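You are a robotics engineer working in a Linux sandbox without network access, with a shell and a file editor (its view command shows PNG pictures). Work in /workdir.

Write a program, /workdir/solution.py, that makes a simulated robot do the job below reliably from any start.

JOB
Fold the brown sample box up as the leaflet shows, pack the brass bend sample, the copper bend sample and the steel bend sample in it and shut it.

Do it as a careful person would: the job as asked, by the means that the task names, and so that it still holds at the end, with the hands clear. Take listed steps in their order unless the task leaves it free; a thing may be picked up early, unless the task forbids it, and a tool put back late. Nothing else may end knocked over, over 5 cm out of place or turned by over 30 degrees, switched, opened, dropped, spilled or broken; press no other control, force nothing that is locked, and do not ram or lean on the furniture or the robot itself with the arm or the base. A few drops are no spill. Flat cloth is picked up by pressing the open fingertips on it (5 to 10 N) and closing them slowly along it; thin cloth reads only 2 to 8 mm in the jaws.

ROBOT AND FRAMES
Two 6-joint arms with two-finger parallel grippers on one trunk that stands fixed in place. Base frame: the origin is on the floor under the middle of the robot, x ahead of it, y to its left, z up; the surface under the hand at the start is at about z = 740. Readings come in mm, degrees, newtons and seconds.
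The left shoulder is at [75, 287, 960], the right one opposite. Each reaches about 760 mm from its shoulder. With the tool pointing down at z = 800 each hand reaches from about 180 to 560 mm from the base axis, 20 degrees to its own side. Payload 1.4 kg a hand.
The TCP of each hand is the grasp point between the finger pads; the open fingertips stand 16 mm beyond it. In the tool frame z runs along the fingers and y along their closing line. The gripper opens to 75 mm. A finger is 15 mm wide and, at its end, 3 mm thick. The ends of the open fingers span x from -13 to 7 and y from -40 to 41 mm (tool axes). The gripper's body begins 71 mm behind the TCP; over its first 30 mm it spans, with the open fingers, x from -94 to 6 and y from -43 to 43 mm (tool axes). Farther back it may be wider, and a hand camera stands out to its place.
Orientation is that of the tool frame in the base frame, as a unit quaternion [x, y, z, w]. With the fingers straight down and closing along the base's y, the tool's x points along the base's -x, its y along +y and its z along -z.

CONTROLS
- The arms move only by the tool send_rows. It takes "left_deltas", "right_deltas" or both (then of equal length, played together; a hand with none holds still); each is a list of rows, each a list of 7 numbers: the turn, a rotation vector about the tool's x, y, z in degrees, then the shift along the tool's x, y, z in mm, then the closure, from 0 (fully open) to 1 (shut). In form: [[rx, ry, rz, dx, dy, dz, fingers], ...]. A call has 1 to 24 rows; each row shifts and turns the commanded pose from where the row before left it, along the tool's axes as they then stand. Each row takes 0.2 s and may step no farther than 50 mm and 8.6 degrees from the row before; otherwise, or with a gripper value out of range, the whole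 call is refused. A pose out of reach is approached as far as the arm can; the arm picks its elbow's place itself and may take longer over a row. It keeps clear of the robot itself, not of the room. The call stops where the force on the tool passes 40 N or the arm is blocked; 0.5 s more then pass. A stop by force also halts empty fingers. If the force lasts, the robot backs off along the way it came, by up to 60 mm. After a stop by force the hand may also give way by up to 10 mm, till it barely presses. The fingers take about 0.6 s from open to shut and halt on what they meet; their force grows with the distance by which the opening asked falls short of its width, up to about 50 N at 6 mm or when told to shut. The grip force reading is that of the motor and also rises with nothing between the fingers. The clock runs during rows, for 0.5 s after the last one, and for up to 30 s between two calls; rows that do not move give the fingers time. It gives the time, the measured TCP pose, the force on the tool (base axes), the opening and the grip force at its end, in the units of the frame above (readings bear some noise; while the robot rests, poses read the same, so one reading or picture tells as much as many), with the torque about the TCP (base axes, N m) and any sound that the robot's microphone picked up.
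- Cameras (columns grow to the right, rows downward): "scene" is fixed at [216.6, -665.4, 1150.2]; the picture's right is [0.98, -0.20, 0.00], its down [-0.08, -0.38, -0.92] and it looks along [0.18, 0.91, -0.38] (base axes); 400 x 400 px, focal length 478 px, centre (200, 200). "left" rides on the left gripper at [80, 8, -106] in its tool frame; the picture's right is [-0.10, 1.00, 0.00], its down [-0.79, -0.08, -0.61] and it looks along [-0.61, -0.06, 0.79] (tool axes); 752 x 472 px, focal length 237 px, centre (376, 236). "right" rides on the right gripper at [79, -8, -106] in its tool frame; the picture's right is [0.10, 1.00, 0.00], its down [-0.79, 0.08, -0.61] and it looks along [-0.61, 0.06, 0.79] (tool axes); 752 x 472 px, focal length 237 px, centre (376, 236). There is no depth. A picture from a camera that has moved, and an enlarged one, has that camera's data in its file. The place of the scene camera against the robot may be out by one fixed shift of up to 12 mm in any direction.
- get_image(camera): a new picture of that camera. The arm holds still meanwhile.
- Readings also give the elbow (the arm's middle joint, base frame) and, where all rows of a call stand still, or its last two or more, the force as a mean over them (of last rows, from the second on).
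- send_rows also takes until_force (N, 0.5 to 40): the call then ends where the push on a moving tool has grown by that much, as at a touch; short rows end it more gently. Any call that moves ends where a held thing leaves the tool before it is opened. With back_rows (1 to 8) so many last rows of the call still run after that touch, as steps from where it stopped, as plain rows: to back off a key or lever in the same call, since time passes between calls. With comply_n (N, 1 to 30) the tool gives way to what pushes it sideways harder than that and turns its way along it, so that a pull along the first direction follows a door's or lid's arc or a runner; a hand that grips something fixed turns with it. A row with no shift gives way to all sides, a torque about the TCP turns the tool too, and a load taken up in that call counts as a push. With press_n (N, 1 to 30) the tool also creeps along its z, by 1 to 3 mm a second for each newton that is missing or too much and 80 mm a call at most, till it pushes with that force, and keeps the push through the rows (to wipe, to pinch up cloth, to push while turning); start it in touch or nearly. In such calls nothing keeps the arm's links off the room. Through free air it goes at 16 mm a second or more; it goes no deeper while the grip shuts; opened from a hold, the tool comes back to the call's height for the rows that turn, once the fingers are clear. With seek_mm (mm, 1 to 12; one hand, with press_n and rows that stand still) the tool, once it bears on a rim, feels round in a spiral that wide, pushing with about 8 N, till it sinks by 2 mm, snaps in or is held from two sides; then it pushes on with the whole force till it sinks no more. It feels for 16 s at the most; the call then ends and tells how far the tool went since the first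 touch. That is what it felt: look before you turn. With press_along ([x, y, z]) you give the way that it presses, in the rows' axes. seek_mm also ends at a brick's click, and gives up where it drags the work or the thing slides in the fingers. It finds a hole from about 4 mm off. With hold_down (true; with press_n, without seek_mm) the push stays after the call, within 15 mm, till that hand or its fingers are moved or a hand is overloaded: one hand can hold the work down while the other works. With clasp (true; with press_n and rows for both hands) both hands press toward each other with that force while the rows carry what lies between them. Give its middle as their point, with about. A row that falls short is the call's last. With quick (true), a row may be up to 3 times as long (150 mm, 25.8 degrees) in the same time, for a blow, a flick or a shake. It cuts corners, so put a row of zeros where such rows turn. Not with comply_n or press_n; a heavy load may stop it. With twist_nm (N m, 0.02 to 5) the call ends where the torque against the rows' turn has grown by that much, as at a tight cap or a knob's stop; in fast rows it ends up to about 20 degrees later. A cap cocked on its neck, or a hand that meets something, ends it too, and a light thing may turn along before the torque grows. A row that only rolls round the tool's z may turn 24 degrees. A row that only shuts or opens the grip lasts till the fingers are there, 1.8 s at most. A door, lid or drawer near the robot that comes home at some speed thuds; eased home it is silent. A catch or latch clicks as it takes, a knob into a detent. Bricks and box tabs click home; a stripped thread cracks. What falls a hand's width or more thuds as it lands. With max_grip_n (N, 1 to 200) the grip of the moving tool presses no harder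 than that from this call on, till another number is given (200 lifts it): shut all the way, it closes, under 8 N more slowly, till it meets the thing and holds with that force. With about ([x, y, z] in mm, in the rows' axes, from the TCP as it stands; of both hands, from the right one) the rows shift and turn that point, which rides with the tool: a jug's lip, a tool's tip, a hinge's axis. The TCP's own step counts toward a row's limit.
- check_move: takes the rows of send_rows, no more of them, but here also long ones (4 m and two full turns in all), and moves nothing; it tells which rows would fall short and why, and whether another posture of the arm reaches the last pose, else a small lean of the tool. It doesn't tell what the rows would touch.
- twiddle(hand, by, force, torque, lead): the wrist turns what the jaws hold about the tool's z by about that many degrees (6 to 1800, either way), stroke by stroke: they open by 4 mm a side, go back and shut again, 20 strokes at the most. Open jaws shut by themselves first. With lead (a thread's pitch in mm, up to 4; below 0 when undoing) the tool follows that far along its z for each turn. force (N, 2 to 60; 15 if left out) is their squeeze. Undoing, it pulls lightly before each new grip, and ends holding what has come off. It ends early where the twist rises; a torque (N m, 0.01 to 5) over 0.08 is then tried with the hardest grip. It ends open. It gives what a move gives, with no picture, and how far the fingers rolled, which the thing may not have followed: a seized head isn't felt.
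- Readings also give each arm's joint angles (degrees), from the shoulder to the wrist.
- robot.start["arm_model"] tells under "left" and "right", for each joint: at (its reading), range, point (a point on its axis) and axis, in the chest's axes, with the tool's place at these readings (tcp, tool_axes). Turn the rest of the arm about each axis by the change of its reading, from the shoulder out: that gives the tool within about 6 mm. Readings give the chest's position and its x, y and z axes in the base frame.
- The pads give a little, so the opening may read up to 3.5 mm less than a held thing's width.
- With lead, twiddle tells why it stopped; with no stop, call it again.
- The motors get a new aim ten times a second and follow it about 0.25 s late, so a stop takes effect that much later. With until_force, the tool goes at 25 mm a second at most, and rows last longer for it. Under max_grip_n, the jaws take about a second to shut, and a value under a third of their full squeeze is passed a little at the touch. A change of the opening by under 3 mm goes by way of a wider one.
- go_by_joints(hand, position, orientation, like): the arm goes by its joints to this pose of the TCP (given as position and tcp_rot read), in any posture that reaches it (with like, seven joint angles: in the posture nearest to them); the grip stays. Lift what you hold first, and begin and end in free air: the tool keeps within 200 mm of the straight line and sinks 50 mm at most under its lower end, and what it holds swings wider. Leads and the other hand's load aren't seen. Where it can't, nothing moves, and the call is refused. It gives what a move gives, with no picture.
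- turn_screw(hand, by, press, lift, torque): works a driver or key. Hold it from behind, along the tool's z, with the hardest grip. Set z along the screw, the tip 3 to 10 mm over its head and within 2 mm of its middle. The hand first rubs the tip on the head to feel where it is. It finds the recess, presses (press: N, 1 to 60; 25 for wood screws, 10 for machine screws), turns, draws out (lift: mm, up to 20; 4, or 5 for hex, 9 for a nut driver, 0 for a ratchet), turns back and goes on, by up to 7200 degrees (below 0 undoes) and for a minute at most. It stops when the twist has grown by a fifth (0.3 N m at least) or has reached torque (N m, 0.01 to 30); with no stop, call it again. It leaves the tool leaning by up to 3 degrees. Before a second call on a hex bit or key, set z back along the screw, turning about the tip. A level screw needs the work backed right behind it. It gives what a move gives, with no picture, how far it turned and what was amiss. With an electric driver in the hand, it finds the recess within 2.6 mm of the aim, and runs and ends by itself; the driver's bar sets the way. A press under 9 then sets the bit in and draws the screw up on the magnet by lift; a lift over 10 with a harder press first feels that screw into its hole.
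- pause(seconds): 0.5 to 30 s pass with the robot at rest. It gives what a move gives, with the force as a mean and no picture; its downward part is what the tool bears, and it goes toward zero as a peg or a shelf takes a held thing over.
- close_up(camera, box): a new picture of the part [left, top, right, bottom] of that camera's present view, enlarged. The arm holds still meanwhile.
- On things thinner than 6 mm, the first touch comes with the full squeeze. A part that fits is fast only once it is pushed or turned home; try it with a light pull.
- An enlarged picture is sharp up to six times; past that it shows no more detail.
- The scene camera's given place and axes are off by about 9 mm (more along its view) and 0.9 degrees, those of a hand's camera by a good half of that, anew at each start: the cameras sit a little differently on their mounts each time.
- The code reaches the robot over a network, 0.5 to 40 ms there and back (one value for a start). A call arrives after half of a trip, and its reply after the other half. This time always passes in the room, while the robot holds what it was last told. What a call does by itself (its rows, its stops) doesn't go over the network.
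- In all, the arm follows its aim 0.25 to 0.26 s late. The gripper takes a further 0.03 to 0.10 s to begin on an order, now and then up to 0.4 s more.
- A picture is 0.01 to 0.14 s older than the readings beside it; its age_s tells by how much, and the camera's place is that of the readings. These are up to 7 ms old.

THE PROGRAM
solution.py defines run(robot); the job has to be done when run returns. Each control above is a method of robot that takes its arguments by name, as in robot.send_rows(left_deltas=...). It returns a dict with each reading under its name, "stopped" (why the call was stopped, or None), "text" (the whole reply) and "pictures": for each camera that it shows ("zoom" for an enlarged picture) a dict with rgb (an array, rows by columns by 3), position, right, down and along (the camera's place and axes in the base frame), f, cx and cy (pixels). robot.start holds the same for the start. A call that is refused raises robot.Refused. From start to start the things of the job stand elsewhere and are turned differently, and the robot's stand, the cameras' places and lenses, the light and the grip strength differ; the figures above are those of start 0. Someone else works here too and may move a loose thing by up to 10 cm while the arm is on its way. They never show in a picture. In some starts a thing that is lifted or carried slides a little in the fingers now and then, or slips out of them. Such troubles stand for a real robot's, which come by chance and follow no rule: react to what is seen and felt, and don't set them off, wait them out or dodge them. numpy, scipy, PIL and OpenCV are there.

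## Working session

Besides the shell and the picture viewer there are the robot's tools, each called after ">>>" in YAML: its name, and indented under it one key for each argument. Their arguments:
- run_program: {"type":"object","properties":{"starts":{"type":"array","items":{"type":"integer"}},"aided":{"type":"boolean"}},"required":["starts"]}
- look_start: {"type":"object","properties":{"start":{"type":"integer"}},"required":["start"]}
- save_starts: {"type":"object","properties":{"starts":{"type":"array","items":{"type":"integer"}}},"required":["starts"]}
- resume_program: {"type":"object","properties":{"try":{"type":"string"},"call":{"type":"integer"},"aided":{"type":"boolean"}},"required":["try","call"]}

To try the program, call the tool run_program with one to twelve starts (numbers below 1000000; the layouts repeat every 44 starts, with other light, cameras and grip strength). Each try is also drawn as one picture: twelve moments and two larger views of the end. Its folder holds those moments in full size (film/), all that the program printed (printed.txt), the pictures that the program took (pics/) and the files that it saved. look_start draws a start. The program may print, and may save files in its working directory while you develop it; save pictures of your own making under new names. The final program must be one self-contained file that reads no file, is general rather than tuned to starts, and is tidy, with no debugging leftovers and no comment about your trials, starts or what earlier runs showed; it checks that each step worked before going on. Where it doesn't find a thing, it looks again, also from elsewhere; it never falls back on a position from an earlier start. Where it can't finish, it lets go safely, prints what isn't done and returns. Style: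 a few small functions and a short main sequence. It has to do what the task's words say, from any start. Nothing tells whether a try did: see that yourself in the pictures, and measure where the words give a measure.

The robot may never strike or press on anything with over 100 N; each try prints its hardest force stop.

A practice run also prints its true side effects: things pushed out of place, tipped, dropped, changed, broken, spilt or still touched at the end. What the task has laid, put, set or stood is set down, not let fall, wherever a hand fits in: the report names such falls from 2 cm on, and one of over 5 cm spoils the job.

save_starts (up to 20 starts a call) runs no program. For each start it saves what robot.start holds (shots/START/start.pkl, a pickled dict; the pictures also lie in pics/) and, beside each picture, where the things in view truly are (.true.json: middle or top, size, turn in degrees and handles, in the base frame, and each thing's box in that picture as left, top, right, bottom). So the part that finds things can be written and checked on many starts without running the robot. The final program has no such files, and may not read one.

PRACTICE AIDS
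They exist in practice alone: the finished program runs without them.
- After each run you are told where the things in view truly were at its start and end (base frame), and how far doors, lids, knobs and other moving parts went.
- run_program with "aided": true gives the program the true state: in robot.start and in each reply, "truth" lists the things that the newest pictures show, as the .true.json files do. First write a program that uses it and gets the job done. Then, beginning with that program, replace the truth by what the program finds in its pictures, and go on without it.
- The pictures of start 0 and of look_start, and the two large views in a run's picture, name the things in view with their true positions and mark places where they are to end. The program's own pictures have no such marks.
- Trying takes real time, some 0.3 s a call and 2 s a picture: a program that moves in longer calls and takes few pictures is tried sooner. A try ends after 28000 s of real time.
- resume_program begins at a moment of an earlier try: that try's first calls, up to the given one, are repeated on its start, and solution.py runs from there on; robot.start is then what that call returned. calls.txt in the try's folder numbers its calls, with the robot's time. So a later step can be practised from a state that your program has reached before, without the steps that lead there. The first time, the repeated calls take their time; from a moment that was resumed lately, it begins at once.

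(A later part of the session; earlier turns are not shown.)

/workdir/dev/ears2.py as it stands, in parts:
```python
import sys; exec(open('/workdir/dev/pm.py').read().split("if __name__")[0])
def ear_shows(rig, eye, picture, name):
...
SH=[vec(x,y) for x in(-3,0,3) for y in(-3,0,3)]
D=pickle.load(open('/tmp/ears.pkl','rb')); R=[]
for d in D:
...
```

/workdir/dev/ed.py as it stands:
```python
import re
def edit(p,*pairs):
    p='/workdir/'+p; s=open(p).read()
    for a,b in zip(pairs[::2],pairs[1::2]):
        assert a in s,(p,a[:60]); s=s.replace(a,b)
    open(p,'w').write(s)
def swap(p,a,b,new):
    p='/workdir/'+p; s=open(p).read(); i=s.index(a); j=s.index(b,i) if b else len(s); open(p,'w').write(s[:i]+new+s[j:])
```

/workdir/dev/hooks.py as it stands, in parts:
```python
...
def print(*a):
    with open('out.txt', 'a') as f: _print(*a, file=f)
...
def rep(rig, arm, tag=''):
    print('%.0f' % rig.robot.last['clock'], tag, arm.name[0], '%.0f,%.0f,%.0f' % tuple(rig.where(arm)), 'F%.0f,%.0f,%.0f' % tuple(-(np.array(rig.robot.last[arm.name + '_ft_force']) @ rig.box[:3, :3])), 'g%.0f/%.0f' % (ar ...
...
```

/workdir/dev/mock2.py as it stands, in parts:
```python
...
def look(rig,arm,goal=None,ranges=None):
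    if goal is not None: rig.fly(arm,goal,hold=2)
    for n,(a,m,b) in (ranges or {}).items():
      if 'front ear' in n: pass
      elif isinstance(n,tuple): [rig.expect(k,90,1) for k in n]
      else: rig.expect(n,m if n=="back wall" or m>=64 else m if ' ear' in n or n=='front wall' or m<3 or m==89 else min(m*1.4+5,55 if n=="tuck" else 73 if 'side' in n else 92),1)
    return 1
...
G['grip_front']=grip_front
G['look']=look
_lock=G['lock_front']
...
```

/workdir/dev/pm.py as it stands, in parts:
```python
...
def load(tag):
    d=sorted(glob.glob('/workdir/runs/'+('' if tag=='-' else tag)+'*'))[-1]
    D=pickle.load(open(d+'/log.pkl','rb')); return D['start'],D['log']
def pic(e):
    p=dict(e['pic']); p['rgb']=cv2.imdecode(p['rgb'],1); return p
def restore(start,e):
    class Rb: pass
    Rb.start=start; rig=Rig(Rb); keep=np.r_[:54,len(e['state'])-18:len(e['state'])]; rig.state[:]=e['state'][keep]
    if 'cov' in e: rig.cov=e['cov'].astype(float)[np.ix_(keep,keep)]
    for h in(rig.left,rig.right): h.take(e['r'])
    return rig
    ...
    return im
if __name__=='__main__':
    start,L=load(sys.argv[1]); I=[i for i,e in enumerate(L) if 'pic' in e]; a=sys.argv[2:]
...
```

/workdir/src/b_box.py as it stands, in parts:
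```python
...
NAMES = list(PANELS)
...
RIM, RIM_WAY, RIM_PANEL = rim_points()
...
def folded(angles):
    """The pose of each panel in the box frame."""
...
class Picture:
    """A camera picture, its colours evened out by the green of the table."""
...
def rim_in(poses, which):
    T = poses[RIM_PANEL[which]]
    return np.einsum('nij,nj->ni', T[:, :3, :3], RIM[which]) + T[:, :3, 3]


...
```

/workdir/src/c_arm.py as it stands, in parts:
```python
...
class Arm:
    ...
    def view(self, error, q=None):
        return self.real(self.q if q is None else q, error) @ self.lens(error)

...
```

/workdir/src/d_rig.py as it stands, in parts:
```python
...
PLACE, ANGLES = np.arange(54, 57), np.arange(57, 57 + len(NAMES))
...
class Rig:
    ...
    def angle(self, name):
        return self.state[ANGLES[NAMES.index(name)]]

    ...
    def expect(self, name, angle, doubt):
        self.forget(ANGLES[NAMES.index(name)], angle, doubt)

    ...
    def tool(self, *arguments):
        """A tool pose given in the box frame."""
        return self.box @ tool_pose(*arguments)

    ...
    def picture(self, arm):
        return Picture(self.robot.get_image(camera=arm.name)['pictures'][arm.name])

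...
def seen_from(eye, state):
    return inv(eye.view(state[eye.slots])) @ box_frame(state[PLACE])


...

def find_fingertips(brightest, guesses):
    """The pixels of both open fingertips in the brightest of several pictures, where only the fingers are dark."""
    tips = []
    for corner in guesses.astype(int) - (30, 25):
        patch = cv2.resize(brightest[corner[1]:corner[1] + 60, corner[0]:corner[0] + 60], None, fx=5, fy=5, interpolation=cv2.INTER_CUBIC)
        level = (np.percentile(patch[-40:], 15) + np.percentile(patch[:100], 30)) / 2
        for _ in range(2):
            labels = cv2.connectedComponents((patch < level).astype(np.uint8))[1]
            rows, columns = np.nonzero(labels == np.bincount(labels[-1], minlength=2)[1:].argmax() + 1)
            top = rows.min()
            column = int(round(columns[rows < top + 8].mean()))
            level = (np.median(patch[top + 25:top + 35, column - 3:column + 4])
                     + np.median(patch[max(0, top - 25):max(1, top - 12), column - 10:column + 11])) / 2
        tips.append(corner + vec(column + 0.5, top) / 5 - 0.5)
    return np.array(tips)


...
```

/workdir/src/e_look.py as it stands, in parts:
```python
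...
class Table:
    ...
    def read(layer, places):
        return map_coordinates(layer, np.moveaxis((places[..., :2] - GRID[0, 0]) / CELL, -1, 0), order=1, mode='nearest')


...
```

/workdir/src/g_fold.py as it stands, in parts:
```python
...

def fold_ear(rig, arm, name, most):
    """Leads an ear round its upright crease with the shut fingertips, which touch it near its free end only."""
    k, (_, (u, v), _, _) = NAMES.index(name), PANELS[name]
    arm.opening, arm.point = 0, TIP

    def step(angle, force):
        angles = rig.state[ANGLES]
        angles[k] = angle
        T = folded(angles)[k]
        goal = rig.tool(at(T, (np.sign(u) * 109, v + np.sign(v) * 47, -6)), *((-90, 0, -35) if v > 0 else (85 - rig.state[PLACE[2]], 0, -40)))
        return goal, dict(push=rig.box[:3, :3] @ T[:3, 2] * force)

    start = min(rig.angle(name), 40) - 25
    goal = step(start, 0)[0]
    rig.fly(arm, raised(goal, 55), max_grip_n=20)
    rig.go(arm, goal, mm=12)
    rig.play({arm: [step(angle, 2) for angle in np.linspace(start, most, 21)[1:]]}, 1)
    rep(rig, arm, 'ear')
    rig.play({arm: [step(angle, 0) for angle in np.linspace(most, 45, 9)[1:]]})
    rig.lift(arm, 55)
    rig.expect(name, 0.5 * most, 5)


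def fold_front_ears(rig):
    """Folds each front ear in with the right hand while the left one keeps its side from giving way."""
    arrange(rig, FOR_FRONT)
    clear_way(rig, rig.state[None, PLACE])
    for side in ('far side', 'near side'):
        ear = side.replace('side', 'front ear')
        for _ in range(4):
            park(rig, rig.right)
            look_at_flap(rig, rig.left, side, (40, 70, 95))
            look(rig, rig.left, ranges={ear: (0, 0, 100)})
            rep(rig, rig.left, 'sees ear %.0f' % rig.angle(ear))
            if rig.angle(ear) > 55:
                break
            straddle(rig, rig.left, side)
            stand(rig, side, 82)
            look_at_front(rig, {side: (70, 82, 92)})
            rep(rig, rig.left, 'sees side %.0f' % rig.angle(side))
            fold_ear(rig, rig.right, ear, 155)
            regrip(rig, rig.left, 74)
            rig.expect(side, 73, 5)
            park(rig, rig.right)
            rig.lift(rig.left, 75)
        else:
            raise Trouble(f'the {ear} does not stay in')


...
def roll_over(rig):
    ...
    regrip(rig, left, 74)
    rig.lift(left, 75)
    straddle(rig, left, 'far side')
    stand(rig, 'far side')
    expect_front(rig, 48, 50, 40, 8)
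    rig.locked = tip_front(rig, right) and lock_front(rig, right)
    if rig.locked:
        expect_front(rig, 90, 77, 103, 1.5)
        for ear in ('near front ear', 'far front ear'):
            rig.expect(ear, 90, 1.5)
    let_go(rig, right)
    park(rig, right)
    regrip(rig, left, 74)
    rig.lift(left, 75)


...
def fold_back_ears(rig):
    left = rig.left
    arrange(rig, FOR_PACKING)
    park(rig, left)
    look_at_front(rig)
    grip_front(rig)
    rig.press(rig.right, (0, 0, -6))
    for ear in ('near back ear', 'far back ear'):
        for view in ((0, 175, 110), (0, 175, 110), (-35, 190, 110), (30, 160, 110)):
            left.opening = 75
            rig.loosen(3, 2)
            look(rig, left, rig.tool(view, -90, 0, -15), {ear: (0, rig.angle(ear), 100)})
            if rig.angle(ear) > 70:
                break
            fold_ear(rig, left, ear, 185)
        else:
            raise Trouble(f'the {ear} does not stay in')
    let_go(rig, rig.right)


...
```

```bash
cd /workdir && python3 - <<'EOF'
exec(open('dev/ed.py').read())
edit('src/d_rig.py','''def find_fingertips(''','''def dark_fold(rig, eye, picture, name):
    """The fold at which an ear shows as a dark patch on the lighter card behind it; 0 if it doesn't."""
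    k, angles, shade = NAMES.index(name), rig.state[ANGLES], np.log(picture.rgb.sum(2))
    which = np.nonzero((RIM_PANEL == k) & (abs(RIM[:, 1]) > 97))[0]
    found = [(0.65, 0)]
    for angles[k] in range(46, 112, 2):
        poses = seen_from(eye, rig.state) @ folded(angles)
        points = rim_in(poses, which)
        pixels = picture.pixels(points)
        way = picture.pixels(points + RIM_WAY[which] @ poses[k, :3, :3].T) - pixels
        normals = way[:, ::-1] * (1, -1) / np.linalg.norm(way, axis=1)[:, None]
        normals *= np.sign(((pixels - pixels.mean(0)) * normals).sum(1))[:, None]
        for shift in itertools.product((-3, 0, 3), repeat=2):
            inner, outer = pixels + shift - 3 * normals, pixels + shift + 3 * normals
            step = np.clip((picture.read(shade, outer, 1) - picture.read(shade, inner, 1)) / 0.2, -1, 1)
            found.append((abs(np.mean(step * picture.read(picture.card.view(np.uint8), inner))), angles[k]))
    return max(found)[1]


def find_fingertips(''')
edit('src/g_fold.py','''def fold_ear(rig, arm, name, most):''','''def ear_is_in(rig, name):
    rig.expect(name, dark_fold(rig, rig.left, rig.picture(rig.left), name), 5)
    rep(rig, rig.left, 'sees ear %.0f' % rig.angle(name))
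    return rig.angle(name) > 60


def fold_ear(rig, arm, name, most):''',
'''            look(rig, rig.left, ranges={ear: (0, 0, 100)})
            rep(rig, rig.left, 'sees ear %.0f' % rig.angle(ear))
            if rig.angle(ear) > 55:
''','''            if ear_is_in(rig, ear):
''',
'''    start = min(rig.angle(name), 40) - 25
    goal = step(start, 0)[0]
''','''    goal = step(-25, 0)[0]
''',
'''np.linspace(start, most, 21)''','''np.linspace(-25, most, 21)''',
'''        for view in ((0, 175, 110), (0, 175, 110), (-35, 190, 110), (30, 160, 110)):
''','''        for view in (190, 190, 170, 205):
''',
'''            look(rig, left, rig.tool(view, -90, 0, -15), {ear: (0, rig.angle(ear), 100)})
            if rig.angle(ear) > 70:
''','''            look(rig, left, rig.tool((0, view, 110), -90, 0, -15))
            if ear_is_in(rig, ear):
''')
EOF
cat > dev/ears3.py <<'EOF'
import sys,copy; exec(open('/workdir/dev/pm.py').read().split("if __name__")[0])
import inspect
src=open('/workdir/src/d_rig.py').read(); src=src[src.index('def dark_fold'):src.index('def find_fingertips')].replace('(0.65, 0)','(0,0)').replace('max(found)[1]','max(found)'); exec(src)
D=pickle.load(open('/tmp/ears.pkl','rb')); R=[]
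for d in D:
    if abs(d['w'][0])>20 and 'back' in d['ears'][0]: continue
    e=dict(d['e']); e['state']=d['after']; P=Picture(pic(e)); rig=restore(copy.deepcopy(d['start']),e)
    for ear in d['ears']:
        s,a=dark_fold(rig,rig.left,P,ear); R.append((d['run'],d['n'],ear,e['true'].get(ear,-99),float(s),float(a)))
for ear in ('near front ear','far front ear','near back ear','far back ear'):
    for lab,f in(('open',lambda t:t<30),('in',lambda t:t>=60)):
        X=sorted([r for r in R if r[2]==ear and f(r[3])],key=lambda r:r[4])
        print(ear,lab,len(X),np.round(np.percentile([r[4] for r in X],[0,5,50,95,100]),2), 'angle err',np.percentile([r[5]-r[3] for r in X],[2,50,100]).round() if lab=='in' else '',[(r[0][:3]+r[0][9:],r[1],round(r[3]),round(r[4],2),r[5]) for r in (X[-2:] if lab=='open' else X[:2])])
EOF
python3 dev/ears3.py
```

```text
near front ear open 37 [0.   0.25 0.31 0.38 0.41] angle err  [('07718', 52, -1, 0.39, 100.0), ('07518', 56, -1, 0.41, 46.0)]
near front ear in 43 [0.   0.88 1.   1.   1.  ] angle err [-5.  1. 28.] [('07618', 65, 82, 0.0, 110.0), ('07718', 98, 90, 0.78, 82.0)]
far front ear open 35 [0.29 0.29 0.37 0.51 0.52] angle err  [('0751', 40, -1, 0.51, 104.0), ('0761', 44, -1, 0.52, 106.0)]
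far front ear in 40 [0.94 0.98 1.   1.   1.  ] angle err [-5. -1.  3.] [('07710', 61, 89, 0.94, 88.0), ('0758', 44, 84, 0.98, 82.0)]
near back ear open 26 [0.18 0.19 0.23 0.3  0.31] angle err  [('07615', 62, 1, 0.3, 84.0), ('0766', 62, 0, 0.31, 76.0)]
near back ear in 144 [0.85 0.88 0.96 1.   1.  ] angle err [-3.  2. 11.] [('07719', 74, 91, 0.85, 94.0), ('07716', 87, 96, 0.85, 98.0)]
far back ear open 90 [0.18 0.19 0.24 0.29 0.31] angle err  [('0766', 63, -1, 0.29, 90.0), ('07721', 80, 18, 0.31, 102.0)]
far back ear in 80 [0.86 0.9  0.96 1.   1.  ] angle err [-8.  3. 15.] [('07716', 88, 103, 0.86, 102.0), ('0773', 74, 102, 0.87, 108.0)]
```

```bash
cd /workdir && cat > dev/final.py <<'EOF'
import glob,re,py_compile,sys
text=''.join(open(f).read() for f in sorted(glob.glob('/workdir/src/[a-y]_*.py')))
text='\n'.join(l for l in text.split('\n') if not re.match(r'\s+(note2?|rep|peek|trace)\(',l))
assert not re.search(r'\b(note2?|rep|peek|trace)\(',text)
out=sys.argv[1] if len(sys.argv)>1 else '/workdir/solution.py'
open(out,'w').write(text); py_compile.compile(out,doraise=True); print(len(text.split('\n')),'lines')
EOF
python3 dev/final.py /tmp/final.py; python3 -m pyflakes /tmp/final.py 2>&1 | head; cat src/a_geom.py | head -30
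sh dev/mk2 y2 >/dev/null 2>&1; python3 -m py_compile solution.py && cp solution.py dev/sol_078.py; sed -i "s/^G\['look'\]=look/G['look']=look; G['dark_fold']=lambda rig,e,p,n: rig.angle(n)/" dev/mock2.py; timeout 400 python3 dev/mock2.py 3 | head; tail -3 /tmp/out.txt
```

```text
1810 lines
python3.13: No module named pyflakes
"""Fold the sample box as its leaflet shows, pack the three bend samples and shut it.

Box frame: origin under the middle of the base, u across the box, v toward the lid, z up.
Lengths are in mm, forces in N, and angles in degrees except for the arms' joints.
"""
import contextlib
import itertools
import math
import re

import cv2
import numpy as np
from scipy.ndimage import map_coordinates
from scipy.spatial.transform import Rotation

TABLE = 740.0
DOWN = np.diag([-1.0, 1.0, -1.0])
TIP = np.array([0.0, 0.0, 16.0])


class Trouble(Exception):
    """A step did not go as it should."""


class OutOfReach(Trouble):
    """A hand cannot get to a pose."""


# ---------------------------------------------------------------- geometry

time 795.6000000000009
attempt>survey>calibrate>look J4 left 3
attempt>raise_sides>bend>curl>look_at_flap>look J4 left 6
attempt>crease_lid>bend>curl>look_at_flap>look J4 left 6
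GAVE UP 
85 drag [336. 189.  27.] > [398. 145.   0.] = [402. 142.  -3.] [0. 0. 0.]
404 tow [402. 142.  -3.] > [393.  40.   0.] = [393.  40.   0.]
```

```bash
cd /workdir && rm -f /tmp/out.txt; timeout 400 python3 dev/mock2.py 3 | head -3; cat /tmp/out.txt | cut -c1-200
```

```text
time 795.6000000000009
attempt>survey>calibrate>look J4 left 3
attempt>raise_sides>bend>curl>look_at_flap>look J4 left 6
85 drag [336. 189.  27.] > [398. 145.   0.] = [402. 142.  -3.] [0. 0. 0.]
404 tow [402. 142.  -3.] > [393.  40.   0.] = [393.  40.   0.]
```

>>> run_program:
  starts: [22,23,24,25,26,27,28,29,30,31,32,33]
  aided: true

```text
start 22: the program ran to its end; ended at 1333 s after 1647 calls; force stops 1, the hardest at 40 N; side effects: none; picture: runs/078_start22/film.png
truly, at the start (base frame, mm): brown sample box middle [323.0, 74.0, 742.0], turned -26.0 degrees; brass bend sample middle [359.0, -253.0, 749.0], turned -168.0 degrees; brown sample box inside top [323.0, 76.0, 743.0], turned -26.0 degrees; copper bend sample middle [258.0, -253.0, 749.0], turned -133.0 degrees; steel bend sample middle [341.0, -173.0, 749.0], turned -4.0 degrees; brown sample box front wall middle [274.0, -24.0, 742.0], turned to 0.0 degrees (shut 90.0, open 0.0); brown sample box left side middle [229.0, 120.0, 742.0], turned to -0.0 degrees (shut 90.0, open 0.0); brown sample box wall top middle [262.0, -50.0, 742.0], turned to 0.0 degrees (shut 90.0, open 0.0); brown sample box left front ear middle [180.0, 22.0, 742.0], turned to 0.0 degrees (shut 90.0, open 0.0); brown sample box inner wall middle [249.0, -76.0, 742.0], turned to 0.0 degrees (shut 90.0, open 0.0); brown sample box right side middle [417.0, 28.0, 742.0], turned to -0.0 degrees (shut 90.0, open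 0.0); brown sample box right front ear middle [368.0, -71.0, 742.0], turned to 0.0 degrees (shut 90.0, open 0.0); brown sample box back wall middle [371.0, 173.0, 742.0], turned to -0.1 degrees (shut 90.0, open 0.0); brown sample box left back ear middle [277.0, 218.0, 742.0], turned to -0.0 degrees (shut 90.0, open 0.0); brown sample box right back ear middle [465.0, 126.0, 742.0], turned to -0.0 degrees (shut 90.0, open 0.0); brown sample box lid middle [417.0, 267.0, 741.0], turned to 0.1 degrees (shut 90.0, open 0.0)
truly, at the end (base frame, mm): brown sample box middle [401.0, 54.0, 741.0], turned 0.0 degrees; brown sample box inside top [401.0, 55.0, 743.0], turned 0.0 degrees; brown sample box wall top middle [401.0, -27.0, 793.0], turned to 81.3 degrees (shut 90.0, open 0.0); brown sample box front wall middle [401.0, -31.0, 767.0], turned to 89.5 degrees (shut 90.0, open 0.0); brown sample box inner wall middle [401.0, -24.0, 768.0], turned to 97.8 degrees (shut 90.0, open 0.0); brown sample box left front ear middle [351.0, -27.0, 767.0], turned to 89.6 degrees (shut 90.0, open 0.0); brown sample box lid middle [401.0, 59.0, 790.0], turned to 92.1 degrees (shut 90.0, open 0.0); brown sample box left lid wing middle [327.0, 56.0, 770.0], turned to 93.3 degrees (shut 90.0, open 0.0); brown sample box right lid wing middle [475.0, 56.0, 770.0], turned to 91.6 degrees (shut 90.0, open 0.0); brown sample box right side middle [480.0, 54.0, 767.0], turned to 89.4 degrees (shut 90.0, open 0.0); brown sample box left side middle [322.0, 54.0, 767.0], turned to 89.4 degrees (shut 90.0, open 0.0); brown sample box back wall middle [401.0, 138.0, 767.0], turned to 89.7 degrees (shut 90.0, open 0.0); brown sample box left back ear middle [350.0, 135.0, 767.0], turned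 to 89.6 degrees (shut 90.0, open 0.0); leaflet middle [642.0, 84.0, 873.0], turned -108.0 degrees
truly, parts that move: brown sample box front wall turns from 90 (shut) to 0 (open) degrees: 0 at the start, -0.1 to 91.5 on the way, 89.5 at the end; brown sample box left side turns from 90 (shut) to 0 (open) degrees: -0 at the start, -0 to 138.6 on the way, 89.4 at the end; brown sample box wall top turns from 90 (shut) to 0 (open) degrees: 0 at the start, 0 to 98 on the way, 81.3 at the end; brown sample box left front ear turns from 90 (shut) to 0 (open) degrees: 0 at the start, -7.1 to 163.4 on the way, 89.6 at the end; brown sample box inner wall turns from 90 (shut) to 0 (open) degrees: 0 at the start, -0.1 to 110 on the way, 97.8 at the end; brown sample box right side turns from 90 (shut) to 0 (open) degrees: -0 at the start, -0 to 137.7 on the way, 89.4 at the end; brown sample box right front ear turns from 90 (shut) to 0 (open) degrees: 0 at the start, -5.5 to 161.8 on the way, 89.6 at the end; brown sample box back wall turns from 90 (shut) to 0 (open) degrees: -0.1 at the start, -0.3 to 90.5 on the way, 89.7 at the end

start 23: the program ran to its end; ended at 1219 s after 1476 calls; force stops 2, the hardest at 40 N; side effects: none; picture: runs/078_start23/film.png
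truly, at the start (base frame, mm): brown sample box middle [341.0, -20.0, 742.0], turned 9.0 degrees; brass bend sample middle [333.0, -184.0, 752.0], turned -53.0 degrees; brown sample box inside top [341.0, -18.0, 743.0], turned 9.0 degrees; copper bend sample middle [585.0, -88.0, 749.0], turned 42.0 degrees; steel bend sample middle [486.0, -199.0, 749.0], turned 156.0 degrees; brown sample box left back ear middle [221.0, 71.0, 741.0], turned to 0.0 degrees (shut 90.0, open 0.0); brown sample box back wall middle [324.0, 88.0, 741.0], turned to 0.0 degrees (shut 90.0, open 0.0); brown sample box left side middle [238.0, -37.0, 741.0], turned to 0.0 degrees (shut 90.0, open 0.0); brown sample box left lid wing middle [214.0, 180.0, 741.0], turned to 0.0 degrees (shut 90.0, open 0.0); brown sample box lid middle [307.0, 191.0, 741.0], turned to 0.0 degrees (shut 90.0, open 0.0); brown sample box right back ear middle [427.0, 104.0, 741.0], turned to 0.0 degrees (shut 90.0, open 0.0); brown sample box right side middle [444.0, -4.0, 742.0], turned to -0.0 degrees (shut 90.0, open 0.0); brown sample box left front ear middle [255.0, -145.0, 742.0], turned to 0.0 degrees (shut 90.0, open 0.0); brown sample box front wall middle [358.0, -129.0, 741.0], turned to -0.0 degrees (shut 90.0, open 0.0); brown sample box inner wall middle [367.0, -185.0, 741.0], turned to 0.0 degrees (shut 90.0, open 0.0); brown sample box wall top middle [363.0, -157.0, 741.0], turned to 0.0 degrees (shut 90.0, open 0.0)
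truly, at the end (base frame, mm): brown sample box middle [393.0, 36.0, 741.0], turned 0.0 degrees; brown sample box inside top [393.0, 38.0, 743.0], turned 0.0 degrees; brown sample box wall top middle [394.0, -45.0, 793.0], turned to 79.1 degrees (shut 90.0, open 0.0); brown sample box front wall middle [394.0, -48.0, 767.0], turned to 89.6 degrees (shut 90.0, open 0.0); brown sample box inner wall middle [394.0, -41.0, 769.0], turned to 100.0 degrees (shut 90.0, open 0.0); brown sample box left front ear middle [344.0, -45.0, 767.0], turned to 89.6 degrees (shut 90.0, open 0.0); brown sample box lid middle [393.0, 41.0, 790.0], turned to 92.1 degrees (shut 90.0, open 0.0); brown sample box left lid wing middle [320.0, 38.0, 770.0], turned to 94.6 degrees (shut 90.0, open 0.0); brown sample box right side middle [473.0, 37.0, 767.0], turned to 89.4 degrees (shut 90.0, open 0.0); brown sample box left side middle [314.0, 36.0, 767.0], turned to 89.4 degrees (shut 90.0, open 0.0); brown sample box back wall middle [393.0, 120.0, 767.0], turned to 89.6 degrees (shut 90.0, open 0.0); brown sample box left back ear middle [342.0, 117.0, 767.0], turned to 89.6 degrees (shut 90.0, open 0.0); leaflet middle [753.0, 187.0, 873.0], turned -88.0 degrees
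truly, parts that move: brown sample box left back ear turns from 90 (shut) to 0 (open) degrees: 0 at the start, -4.8 to 172 on the way, 89.6 at the end; brown sample box back wall turns from 90 (shut) to 0 (open) degrees: 0 at the start, -0.1 to 90.5 on the way, 89.6 at the end; brown sample box left side turns from 90 (shut) to 0 (open) degrees: 0 at the start, 0 to 137.3 on the way, 89.4 at the end; brown sample box left lid wing turns from 90 (shut) to 0 (open) degrees: 0 at the start, 0 to 172 on the way, 94.6 at the end; brown sample box lid turns from 90 (shut) to 0 (open) degrees: 0 at the start, -0.4 to 92.1 on the way, 92.1 at the end; brown sample box right back ear turns from 90 (shut) to 0 (open) degrees: 0 at the start, -4.8 to 172 on the way, 89.6 at the end; brown sample box right side turns from 90 (shut) to 0 (open) degrees: -0 at the start, -0 to 137.2 on the way, 89.4 at the end; brown sample box left front ear turns from 90 (shut) to 0 (open) degrees: 0 at the start, -4.9 to 159.7 on the way, 89.6 at the end

start 24: the program ran to its end; ended at 83 s after 74 calls; force stops 0; side effects: none; picture: runs/078_start24/film.png
truly, at the start (base frame, mm): brown sample box middle [449.0, 292.0, 742.0], turned 145.0 degrees; brass bend sample middle [389.0, -120.0, 749.0], turned 111.0 degrees; brown sample box inside top [448.0, 290.0, 743.0], turned 145.0 degrees; copper bend sample middle [549.0, -80.0, 749.0], turned 164.0 degrees; steel bend sample middle [630.0, 70.0, 749.0], turned -35.0 degrees; brown sample box right lid wing middle [246.0, 168.0, 741.0], turned to 0.0 degrees (shut 90.0, open 0.0); brown sample box lid middle [325.0, 117.0, 741.0], turned to 0.1 degrees (shut 90.0, open 0.0); brown sample box right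 back ear middle [300.0, 263.0, 742.0], turned to -0.0 degrees (shut 90.0, open 0.0); brown sample box back wall middle [385.0, 202.0, 742.0], turned to -0.1 degrees (shut 90.0, open 0.0); brown sample box lid flap middle [268.0, 35.0, 742.0], turned to -0.0 degrees (shut 90.0, open 0.0); brown sample box left lid wing middle [400.0, 60.0, 741.0], turned to 0.0 degrees (shut 90.0, open 0.0); brown sample box left back ear middle [471.0, 142.0, 742.0], turned to -0.0 degrees (shut 90.0, open 0.0); brown sample box right side middle [363.0, 352.0, 742.0], turned to -0.0 degrees (shut 90.0, open 0.0); brown sample box left side middle [534.0, 231.0, 742.0], turned to -0.0 degrees (shut 90.0, open 0.0); brown sample box right front ear middle [427.0, 442.0, 742.0], turned to -0.0 degrees (shut 90.0, open 0.0); brown sample box front wall middle [512.0, 381.0, 742.0], turned to -0.0 degrees (shut 90.0, open 0.0)
truly, at the end (base frame, mm): brown sample box middle [449.0, 292.0, 742.0], turned 145.0 degrees; brass bend sample middle [389.0, -120.0, 749.0], turned 111.0 degrees; brown sample box inside top [448.0, 290.0, 743.0], turned 145.0 degrees; copper bend sample middle [549.0, -80.0, 749.0], turned 164.0 degrees; steel bend sample middle [630.0, 70.0, 749.0], turned -35.0 degrees; brown sample box front wall middle [512.0, 381.0, 742.0], turned to -0.0 degrees (shut 90.0, open 0.0); brown sample box wall top middle [529.0, 405.0, 742.0], turned to -0.0 degrees (shut 90.0, open 0.0); brown sample box right side middle [363.0, 352.0, 742.0], turned to -0.0 degrees (shut 90.0, open 0.0); brown sample box left side middle [534.0, 231.0, 742.0], turned to -0.0 degrees (shut 90.0, open 0.0); brown sample box right front ear middle [427.0, 442.0, 742.0], turned to -0.0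 degrees (shut 90.0, open 0.0); brown sample box left front ear middle [598.0, 321.0, 742.0], turned to -0.0 degrees (shut 90.0, open 0.0); brown sample box inner wall middle [545.0, 428.0, 742.0], turned to 0.0 degrees (shut 90.0, open 0.0); brown sample box back wall middle [385.0, 202.0, 742.0], turned to -0.1 degrees (shut 90.0, open 0.0); brown sample box right back ear middle [300.0, 263.0, 742.0], turned to -0.0 degrees (shut 90.0, open 0.0); brown sample box left back ear middle [471.0, 142.0, 742.0], turned to -0.0 degrees (shut 90.0, open 0.0); brown sample box lid middle [325.0, 117.0, 741.0], turned to 0.1 degrees (shut 90.0, open 0.0)
truly, parts that move: brown sample box right lid wing turns from 90 (shut) to 0 (open) degrees: 0 at the start, 0 to 0 on the way, 0 at the end; brown sample box lid turns from 90 (shut) to 0 (open) degrees: 0.1 at the start, 0.1 to 0.1 on the way, 0.1 at the end; brown sample box right back ear turns from 90 (shut) to 0 (open) degrees: -0 at the start, -0 to -0 on the way, -0 at the end; brown sample box back wall turns from 90 (shut) to 0 (open) degrees: -0.1 at the start, -0.1 to -0.1 on the way, -0.1 at the end; brown sample box lid flap turns from 90 (shut) to 0 (open) degrees: -0 at the start, -0 to -0 on the way, -0 at the end; brown sample box left lid wing turns from 90 (shut) to 0 (open) degrees: 0 at the start, 0 to 0 on the way, 0 at the end; brown sample box left back ear turns from 90 (shut) to 0 (open) degrees: -0 at the start, -0 to -0 on the way, -0 at the end; brown sample box right side turns from 90 (shut) to 0 (open) degrees: -0 at the start, -0 to -0 on the way, -0 at the end

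start 25: the program ran to its end; ended at 1214 s after 1420 calls; force stops 0; side effects: none; picture: runs/078_start25/film.png
truly, at the start (base frame, mm): brown sample box middle [467.0, 234.0, 742.0], turned -12.0 degrees; brass bend sample middle [576.0, 14.0, 749.0], turned 134.0 degrees; brown sample box inside top [467.0, 235.0, 743.0], turned -12.0 degrees; copper bend sample middle [421.0, -39.0, 749.0], turned -151.0 degrees; steel bend sample middle [570.0, -67.0, 749.0], turned -178.0 degrees; brown sample box left front ear middle [342.0, 148.0, 742.0], turned to 0.0 degrees (shut 90.0, open 0.0); brown sample box left side middle [365.0, 256.0, 742.0], turned to -0.0 degrees (shut 90.0, open 0.0); brown sample box front wall middle [444.0, 126.0, 742.0], turned to 0.0 degrees (shut 90.0, open 0.0); brown sample box wall top middle [438.0, 98.0, 742.0], turned to 0.0 degrees (shut 90.0, open 0.0); brown sample box inner wall middle [432.0, 70.0, 742.0], turned to 0.0 degrees (shut 90.0, open 0.0); brown sample box left back ear middle [388.0, 363.0, 742.0], turned to -0.0 degrees (shut 90.0, open 0.0); brown sample box right front ear middle [546.0, 104.0, 742.0], turned to 0.0 degrees (shut 90.0, open 0.0); brown sample box back wall middle [490.0, 341.0, 742.0], turned to -0.1 degrees (shut 90.0, open 0.0); brown sample box right side middle [569.0, 212.0, 742.0], turned to -0.0 degrees (shut 90.0, open 0.0); brown sample box right back ear middle [592.0, 319.0, 742.0], turned to -0.0 degrees (shut 90.0, open 0.0); brown sample box left lid wing middle [420.0, 466.0, 741.0], turned to 0.0 degrees (shut 90.0, open 0.0)
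truly, at the end (base frame, mm): brown sample box middle [392.0, 42.0, 741.0], turned 3.0 degrees; brown sample box inside top [392.0, 43.0, 743.0], turned 3.0 degrees; brown sample box wall top middle [396.0, -39.0, 793.0], turned to 81.1 degrees (shut 90.0, open 0.0); brown sample box front wall middle [396.0, -42.0, 767.0], turned to 89.5 degrees (shut 90.0, open 0.0); brown sample box inner wall middle [396.0, -35.0, 768.0], turned to 98.0 degrees (shut 90.0, open 0.0); brown sample box left front ear middle [346.0, -41.0, 767.0], turned to 89.6 degrees (shut 90.0, open 0.0); brown sample box lid middle [392.0, 47.0, 789.0], turned to 93.0 degrees (shut 90.0, open 0.0); brown sample box left lid wing middle [319.0, 41.0, 769.0], turned to 93.3 degrees (shut 90.0, open 0.0); brown sample box left side middle [313.0, 38.0, 767.0], turned to 89.5 degrees (shut 90.0, open 0.0); brown sample box right side middle [471.0, 45.0, 767.0], turned to 89.5 degrees (shut 90.0, open 0.0); brown sample box back wall middle [388.0, 126.0, 767.0], turned to 89.4 degrees (shut 90.0, open 0.0); brown sample box left back ear middle [338.0, 120.0, 767.0], turned to 89.6 degrees (shut 90.0, open 0.0)
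truly, parts that move: brown sample box left front ear turns from 90 (shut) to 0 (open) degrees: 0 at the start, -5.7 to 163.7 on the way, 89.6 at the end; brown sample box left side turns from 90 (shut) to 0 (open) degrees: -0 at the start, -0 to 137.8 on the way, 89.5 at the end; brown sample box front wall turns from 90 (shut) to 0 (open) degrees: 0 at the start, -0.1 to 91.4 on the way, 89.5 at the end; brown sample box wall top turns from 90 (shut) to 0 (open) degrees: 0 at the start, 0 to 98.5 on the way, 81.1 at the end; brown sample box inner wall turns from 90 (shut) to 0 (open) degrees: 0 at the start, 0 to 110.2 on the way, 98 at the end; brown sample box left back ear turns from 90 (shut) to 0 (open) degrees: -0 at the start, -5.7 to 172 on the way, 89.6 at the end; brown sample box right front ear turns from 90 (shut) to 0 (open) degrees: 0 at the start, -0.2 to 163.1 on the way, 89.6 at the end; brown sample box back wall turns from 90 (shut) to 0 (open) degrees: -0.1 at the start, -0.3 to 90.5 on the way, 89.4 at the end

start 26: the program ran to its end; ended at 1050 s after 1280 calls; force stops 0; side effects: none; picture: runs/078_start26/film.png
truly, at the start (base frame, mm): brown sample box middle [398.0, 234.0, 742.0], turned 15.0 degrees; brass bend sample middle [280.0, -148.0, 749.0], turned -61.0 degrees; brown sample box inside top [398.0, 236.0, 743.0], turned 15.0 degrees; copper bend sample middle [584.0, -212.0, 749.0], turned 49.0 degrees; steel bend sample middle [510.0, -103.0, 749.0], turned -94.0 degrees; brown sample box left side middle [297.0, 207.0, 742.0], turned to -0.0 degrees (shut 90.0, open 0.0); brown sample box left front ear middle [326.0, 101.0, 742.0], turned to 0.0 degrees (shut 90.0, open 0.0); brown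 sample box left back ear middle [269.0, 312.0, 742.0], turned to -0.0 degrees (shut 90.0, open 0.0); brown sample box front wall middle [427.0, 128.0, 742.0], turned to 0.0 degrees (shut 90.0, open 0.0); brown sample box wall top middle [435.0, 101.0, 742.0], turned to 0.0 degrees (shut 90.0, open 0.0); brown sample box back wall middle [369.0, 340.0, 742.0], turned to -0.1 degrees (shut 90.0, open 0.0); brown sample box inner wall middle [442.0, 73.0, 742.0], turned to 0.0 degrees (shut 90.0, open 0.0); brown sample box right side middle [499.0, 262.0, 742.0], turned to -0.0 degrees (shut 90.0, open 0.0); brown sample box left lid wing middle [250.0, 419.0, 741.0], turned to 0.0 degrees (shut 90.0, open 0.0); brown sample box right front ear middle [528.0, 156.0, 742.0], turned to 0.0 degrees (shut 90.0, open 0.0); brown sample box right back ear middle [470.0, 367.0, 742.0], turned to -0.0 degrees (shut 90.0, open 0.0)
truly, at the end (base frame, mm): brown sample box middle [398.0, 42.0, 741.0], turned 3.0 degrees; brown sample box inside top [398.0, 44.0, 743.0], turned 3.0 degrees; brown sample box wall top middle [401.0, -39.0, 793.0], turned to 76.1 degrees (shut 90.0, open 0.0); brown sample box front wall middle [401.0, -42.0, 767.0], turned to 89.6 degrees (shut 90.0, open 0.0); brown sample box inner wall middle [401.0, -35.0, 769.0], turned to 102.9 degrees (shut 90.0, open 0.0); brown sample box left front ear middle [351.0, -41.0, 767.0], turned to 89.6 degrees (shut 90.0, open 0.0); brown sample box lid middle [398.0, 47.0, 789.0], turned to 92.8 degrees (shut 90.0, open 0.0); brown sample box left side middle [319.0, 38.0, 767.0], turned to 89.5 degrees (shut 90.0, open 0.0); brown sample box left lid wing middle [323.0, 42.0, 769.0], turned to 90.6 degrees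 (shut 90.0, open 0.0); brown sample box right side middle [477.0, 45.0, 767.0], turned to 89.5 degrees (shut 90.0, open 0.0); brown sample box back wall middle [394.0, 126.0, 767.0], turned to 89.6 degrees (shut 90.0, open 0.0); brown sample box left back ear middle [344.0, 121.0, 767.0], turned to 89.6 degrees (shut 90.0, open 0.0); leaflet middle [667.0, 126.0, 873.0], turned -84.0 degrees
truly, parts that move: brown sample box left side turns from 90 (shut) to 0 (open) degrees: -0 at the start, -0 to 139.1 on the way, 89.5 at the end; brown sample box left front ear turns from 90 (shut) to 0 (open) degrees: 0 at the start, -8 to 163.6 on the way, 89.6 at the end; brown sample box left back ear turns from 90 (shut) to 0 (open) degrees: -0 at the start, -8 to 172 on the way, 89.6 at the end; brown sample box front wall turns from 90 (shut) to 0 (open) degrees: 0 at the start, -0.1 to 91.2 on the way, 89.6 at the end; brown sample box wall top turns from 90 (shut) to 0 (open) degrees: 0 at the start, 0 to 80.1 on the way, 76.1 at the end; brown sample box back wall turns from 90 (shut) to 0 (open) degrees: -0.1 at the start, -0.4 to 90.5 on the way, 89.6 at the end; brown sample box inner wall turns from 90 (shut) to 0 (open) degrees: 0 at the start, 0 to 109.5 on the way, 102.9 at the end; brown sample box right side turns from 90 (shut) to 0 (open) degrees: -0 at the start, -0 to 137.5 on the way, 89.5 at the end

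start 27: the program ran to its end; ended at 87 s after 70 calls; force stops 0; side effects: none; picture: runs/078_start27/film.png
truly, at the start (base frame, mm): brown sample box middle [470.0, 243.0, 742.0], turned 176.0 degrees; brass bend sample middle [311.0, 24.0, 749.0], turned 81.0 degrees; brown sample box inside top [470.0, 241.0, 743.0], turned 176.0 degrees; copper bend sample middle [319.0, -187.0, 749.0], turned -158.0 degrees; steel bend sample middle [396.0, -127.0, 749.0], turned 54.0 degrees; brown sample box right back ear middle [358.0, 141.0, 742.0], turned to -0.0 degrees (shut 90.0, open 0.0); brown sample box right side middle [366.0, 250.0, 742.0], turned to -0.0 degrees (shut 90.0, open 0.0); brown sample box back wall middle [462.0, 133.0, 742.0], turned to -0.1 degrees (shut 90.0, open 0.0); brown sample box right lid wing middle [361.0, 33.0, 741.0], turned to 0.0 degrees (shut 90.0, open 0.0); brown sample box lid middle [455.0, 29.0, 741.0], turned to 0.1 degrees (shut 90.0, open 0.0); brown sample box right front ear middle [374.0, 360.0, 742.0], turned to 0.0 degrees (shut 90.0, open 0.0); brown sample box left back ear middle [567.0, 126.0, 742.0], turned to -0.0 degrees (shut 90.0, open 0.0); brown sample box front wall middle [478.0, 352.0, 742.0], turned to 0.0 degrees (shut 90.0, open 0.0); brown sample box left side middle [575.0, 235.0, 742.0], turned to -0.0 degrees (shut 90.0, open 0.0); brown sample box lid flap middle [448.0, -71.0, 741.0], turned to -0.0 degrees (shut 90.0, open 0.0); brown sample box left lid wing middle [549.0, 19.0, 741.0], turned to 0.0 degrees (shut 90.0, open 0.0)
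truly, at the end (base frame, mm): brown sample box middle [470.0, 243.0, 742.0], turned 176.0 degrees; brass bend sample middle [311.0, 24.0, 749.0], turned 81.0 degrees; brown sample box inside top [470.0, 241.0, 743.0], turned 176.0 degrees; copper bend sample middle [319.0, -187.0, 749.0], turned -158.0 degrees; steel bend sample middle [396.0, -127.0, 749.0], turned 54.0 degrees; brown sample box right side middle [366.0, 250.0, 742.0], turned to -0.0 degrees (shut 90.0, open 0.0); brown sample box front wall middle [478.0, 352.0, 742.0], turned to 0.0 degrees (shut 90.0, open 0.0); brown sample box back wall middle [462.0, 133.0, 742.0], turned to -0.1 degrees (shut 90.0, open 0.0); brown sample box left side middle [575.0, 235.0, 742.0], turned to -0.0 degrees (shut 90.0, open 0.0); brown sample box right front ear middle [374.0, 360.0, 742.0], turned to 0.0 degrees (shut 90.0, open 0.0); brown sample box wall top middle [480.0, 381.0, 742.0], turned to 0.0 degrees (shut 90.0, open 0.0); brown sample box right back ear middle [358.0, 141.0, 742.0], turned to -0.0 degrees (shut 90.0, open 0.0); brown sample box inner wall middle [482.0, 410.0, 742.0], turned to 0.0 degrees (shut 90.0, open 0.0); brown sample box left front ear middle [582.0, 345.0, 742.0], turned to 0.0 degrees (shut 90.0, open 0.0); brown sample box left back ear middle [567.0, 126.0, 742.0], turned to -0.0 degrees (shut 90.0, open 0.0); brown sample box lid middle [455.0, 29.0, 741.0], turned to 0.1 degrees (shut 90.0, open 0.0)
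truly, parts that move: brown sample box right back ear turns from 90 (shut) to 0 (open) degrees: -0 at the start, -0 to -0 on the way, -0 at the end; brown sample box right side turns from 90 (shut) to 0 (open) degrees: -0 at the start, -0 to -0 on the way, -0 at the end; brown sample box back wall turns from 90 (shut) to 0 (open) degrees: -0.1 at the start, -0.1 to -0.1 on the way, -0.1 at the end; brown sample box right lid wing turns from 90 (shut) to 0 (open) degrees: 0 at the start, 0 to 0 on the way, 0 at the end; brown sample box lid turns from 90 (shut) to 0 (open) degrees: 0.1 at the start, 0.1 to 0.1 on the way, 0.1 at the end; brown sample box right front ear turns from 90 (shut) to 0 (open) degrees: 0 at the start, 0 to 0 on the way, 0 at the end; brown sample box left back ear turns from 90 (shut) to 0 (open) degrees: -0 at the start, -0 to -0 on the way, -0 at the end; brown sample box front wall turns from 90 (shut) to 0 (open) degrees: 0 at the start, 0 to 0 on the way, 0 at the end

start 28: the program ran to its end; ended at 1148 s after 1417 calls; force stops 0; side effects: none; picture: runs/078_start28/film.png
truly, at the start (base frame, mm): brown sample box middle [406.0, 95.0, 741.0], turned 3.0 degrees; brass bend sample middle [276.0, -175.0, 749.0], turned -9.0 degrees; brown sample box inside top [406.0, 96.0, 743.0], turned 3.0 degrees; copper bend sample middle [364.0, -228.0, 749.0], turned -33.0 degrees; steel bend sample middle [460.0, -228.0, 749.0], turned 99.0 degrees; brown sample box left side middle [302.0, 89.0, 741.0], turned to -0.0 degrees (shut 90.0, open 0.0); brown sample box left front ear middle [308.0, -21.0, 741.0], turned to -0.0 degrees (shut 90.0, open 0.0); brown sample box left back ear middle [296.0, 198.0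, 741.0], turned to 0.0 degrees (shut 90.0, open 0.0); brown sample box front wall middle [412.0, -15.0, 741.0], turned to -0.0 degrees (shut 90.0, open 0.0); brown sample box wall top middle [414.0, -44.0, 741.0], turned to -0.0 degrees (shut 90.0, open 0.0); brown sample box back wall middle [400.0, 204.0, 741.0], turned to -0.0 degrees (shut 90.0, open 0.0); brown sample box inner wall middle [416.0, -72.0, 741.0], turned to -0.0 degrees (shut 90.0, open 0.0); brown sample box right side middle [511.0, 100.0, 741.0], turned to -0.0 degrees (shut 90.0, open 0.0); brown sample box left lid wing middle [300.0, 307.0, 741.0], turned to 0.0 degrees (shut 90.0, open 0.0); brown sample box right front ear middle [517.0, -9.0, 741.0], turned to -0.0 degrees (shut 90.0, open 0.0); brown sample box right back ear middle [505.0, 209.0, 741.0], turned to 0.0 degrees (shut 90.0, open 0.0)
truly, at the end (base frame, mm): brown sample box middle [399.0, 32.0, 741.0], turned 1.0 degrees; brown sample box inside top [399.0, 34.0, 743.0], turned 1.0 degrees; brown sample box wall top middle [400.0, -49.0, 793.0], turned to 81.7 degrees (shut 90.0, open 0.0); brown sample box front wall middle [400.0, -52.0, 767.0], turned to 89.5 degrees (shut 90.0, open 0.0); brown sample box inner wall middle [400.0, -45.0, 768.0], turned to 97.4 degrees (shut 90.0, open 0.0); brown sample box lid middle [399.0, 38.0, 789.0], turned to 93.1 degrees (shut 90.0, open 0.0); brown sample box left lid wing middle [326.0, 35.0, 769.0], turned to 93.1 degrees (shut 90.0, open 0.0); brown sample box left side middle [320.0, 31.0, 767.0], turned to 89.5 degrees (shut 90.0, open 0.0); brown sample box right side middle [479.0, 33.0, 767.0], turned to 89.5 degrees (shut 90.0, open 0.0); brown sample box back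 wall middle [399.0, 117.0, 767.0], turned to 89.2 degrees (shut 90.0, open 0.0); brown sample box left back ear middle [348.0, 113.0, 767.0], turned to 89.6 degrees (shut 90.0, open 0.0); leaflet middle [642.0, 147.0, 873.0], turned -90.0 degrees
truly, parts that move: brown sample box left side turns from 90 (shut) to 0 (open) degrees: -0 at the start, -0 to 138.9 on the way, 89.5 at the end; brown sample box left front ear turns from 90 (shut) to 0 (open) degrees: -0 at the start, -7.7 to 160 on the way, 89.6 at the end; brown sample box left back ear turns from 90 (shut) to 0 (open) degrees: 0 at the start, -7.7 to 172 on the way, 89.6 at the end; brown sample box front wall turns from 90 (shut) to 0 (open) degrees: -0 at the start, -0.1 to 91.3 on the way, 89.5 at the end; brown sample box wall top turns from 90 (shut) to 0 (open) degrees: -0 at the start, -0 to 98.4 on the way, 81.7 at the end; brown sample box back wall turns from 90 (shut) to 0 (open) degrees: -0 at the start, -0.3 to 90.5 on the way, 89.2 at the end; brown sample box inner wall turns from 90 (shut) to 0 (open) degrees: -0 at the start, -0 to 109.8 on the way, 97.4 at the end; brown sample box right side turns from 90 (shut) to 0 (open) degrees: -0 at the start, -0 to 137.4 on the way, 89.5 at the end

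start 29: the program ran to its end; ended at 592 s after 680 calls; force stops 0; side effects: none; picture: runs/078_start29/film.png
truly, at the start (base frame, mm): brown sample box middle [381.0, 55.0, 741.0], turned -8.0 degrees; brass bend sample middle [320.0, -195.0, 749.0], turned 163.0 degrees; brown sample box inside top [381.0, 56.0, 743.0], turned -8.0 degrees; copper bend sample middle [475.0, -207.0, 749.0], turned 73.0 degrees; steel bend sample middle [280.0, -133.0, 752.0], turned -2.0 degrees; brown sample box left side middle [277.0, 68.0, 741.0], turned to 0.0 degrees (shut 90.0, open 0.0); brown sample box left back ear middle [292.0, 177.0, 741.0], turned to 0.0 degrees (shut 90.0, open 0.0); brown sample box left front ear middle [263.0, -41.0, 741.0], turned to -0.0 degrees (shut 90.0, open 0.0); brown sample box inner wall middle [359.0, -111.0, 741.0], turned to -0.0 degrees (shut 90.0, open 0.0); brown sample box back wall middle [395.0, 163.0, 741.0], turned to 0.0 degrees (shut 90.0, open 0.0); brown sample box front wall middle [367.0, -54.0, 742.0], turned to 0.0 degrees (shut 90.0, open 0.0); brown sample box wall top middle [363.0, -83.0, 742.0], turned to -0.0 degrees (shut 90.0, open 0.0); brown sample box left lid wing middle [316.0, 283.0, 741.0], turned to 0.0 degrees (shut 90.0, open 0.0); brown sample box right side middle [485.0, 41.0, 742.0], turned to -0.0 degrees (shut 90.0, open 0.0); brown sample box lid middle [409.0, 267.0, 741.0], turned to 0.0 degrees (shut 90.0, open 0.0); brown sample box right back ear middle [499.0, 149.0, 742.0], turned to 0.0 degrees (shut 90.0, open 0.0)
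truly, at the end (base frame, mm): brown sample box middle [374.0, 141.0, 741.0], turned -6.0 degrees; brass bend sample middle [520.0, -257.0, 749.0], turned -99.0 degrees; brown sample box inside top [374.0, 143.0, 743.0], turned -6.0 degrees; copper bend sample middle [475.0, -207.0, 749.0], turned 73.0 degrees; steel bend sample middle [433.0, -280.0, 749.0], turned 80.0 degrees; brown sample box right side middle [460.0, 133.0, 766.0], turned to 73.8 degrees (shut 90.0, open 0.0); brown sample box inner wall middle [365.0, 45.0, 806.0], turned to 42.2 degrees (shut 90.0, open 0.0); brown sample box left side middle [288.0, 150.0, 766.0], turned to 72.2 degrees (shut 90.0, open 0.0); brown sample box right front ear middle [424.0, 53.0, 774.0], turned to 84.3 degrees (shut 90.0, open 0.0); brown sample box right back ear middle [471.0, 242.0, 766.0], turned to -0.9 degrees (shut 90.0, open 0.0); brown sample box back wall middle [385.0, 251.0, 741.0], turned to 0.0 degrees (shut 90.0, open 0.0); brown sample box left front ear middle [307.0, 63.0, 775.0], turned to 82.7 degrees (shut 90.0, open 0.0); brown sample box wall top middle [363.0, 27.0, 786.0], turned to 41.0 degrees (shut 90.0, open 0.0); brown sample box front wall middle [364.0, 42.0, 762.0], turned to 52.5 degrees (shut 90.0, open 0.0); brown sample box left back ear middle [298.0, 259.0, 766.0], turned to -0.8 degrees (shut 90.0, open 0.0); brown sample box lid middle [395.0, 355.0, 741.0], turned to -0.0 degrees (shut 90.0, open 0.0)
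truly, parts that move: brown sample box left side turns from 90 (shut) to 0 (open) degrees: 0 at the start, 0 to 139.1 on the way, 72.2 at the end; brown sample box left back ear turns from 90 (shut) to 0 (open) degrees: 0 at the start, -8.2 to 0.2 on the way, -0.8 at the end; brown sample box left front ear turns from 90 (shut) to 0 (open) degrees: -0 at the start, -8.2 to 161.5 on the way, 82.7 at the end; brown sample box inner wall turns from 90 (shut) to 0 (open) degrees: -0 at the start, -0 to 77.9 on the way, 42.2 at the end; brown sample box back wall turns from 90 (shut) to 0 (open) degrees: 0 at the start, 0 to 1.4 on the way, 0 at the end; brown sample box front wall turns from 90 (shut) to 0 (open) degrees: 0 at the start, -0.1 to 91.3 on the way, 52.5 at the end; brown sample box wall top turns from 90 (shut) to 0 (open) degrees: -0 at the start, -0 to 77.4 on the way, 41 at the end; brown sample box left lid wing turns from 90 (shut) to 0 (open) degrees: 0 at the start, 0 to 0.4 on the way, 0.3 at the end

start 30: the program ran to its end; ended at 1150 s after 1415 calls; force stops 1, the hardest at 40 N; side effects: none; picture: runs/078_start30/film.png
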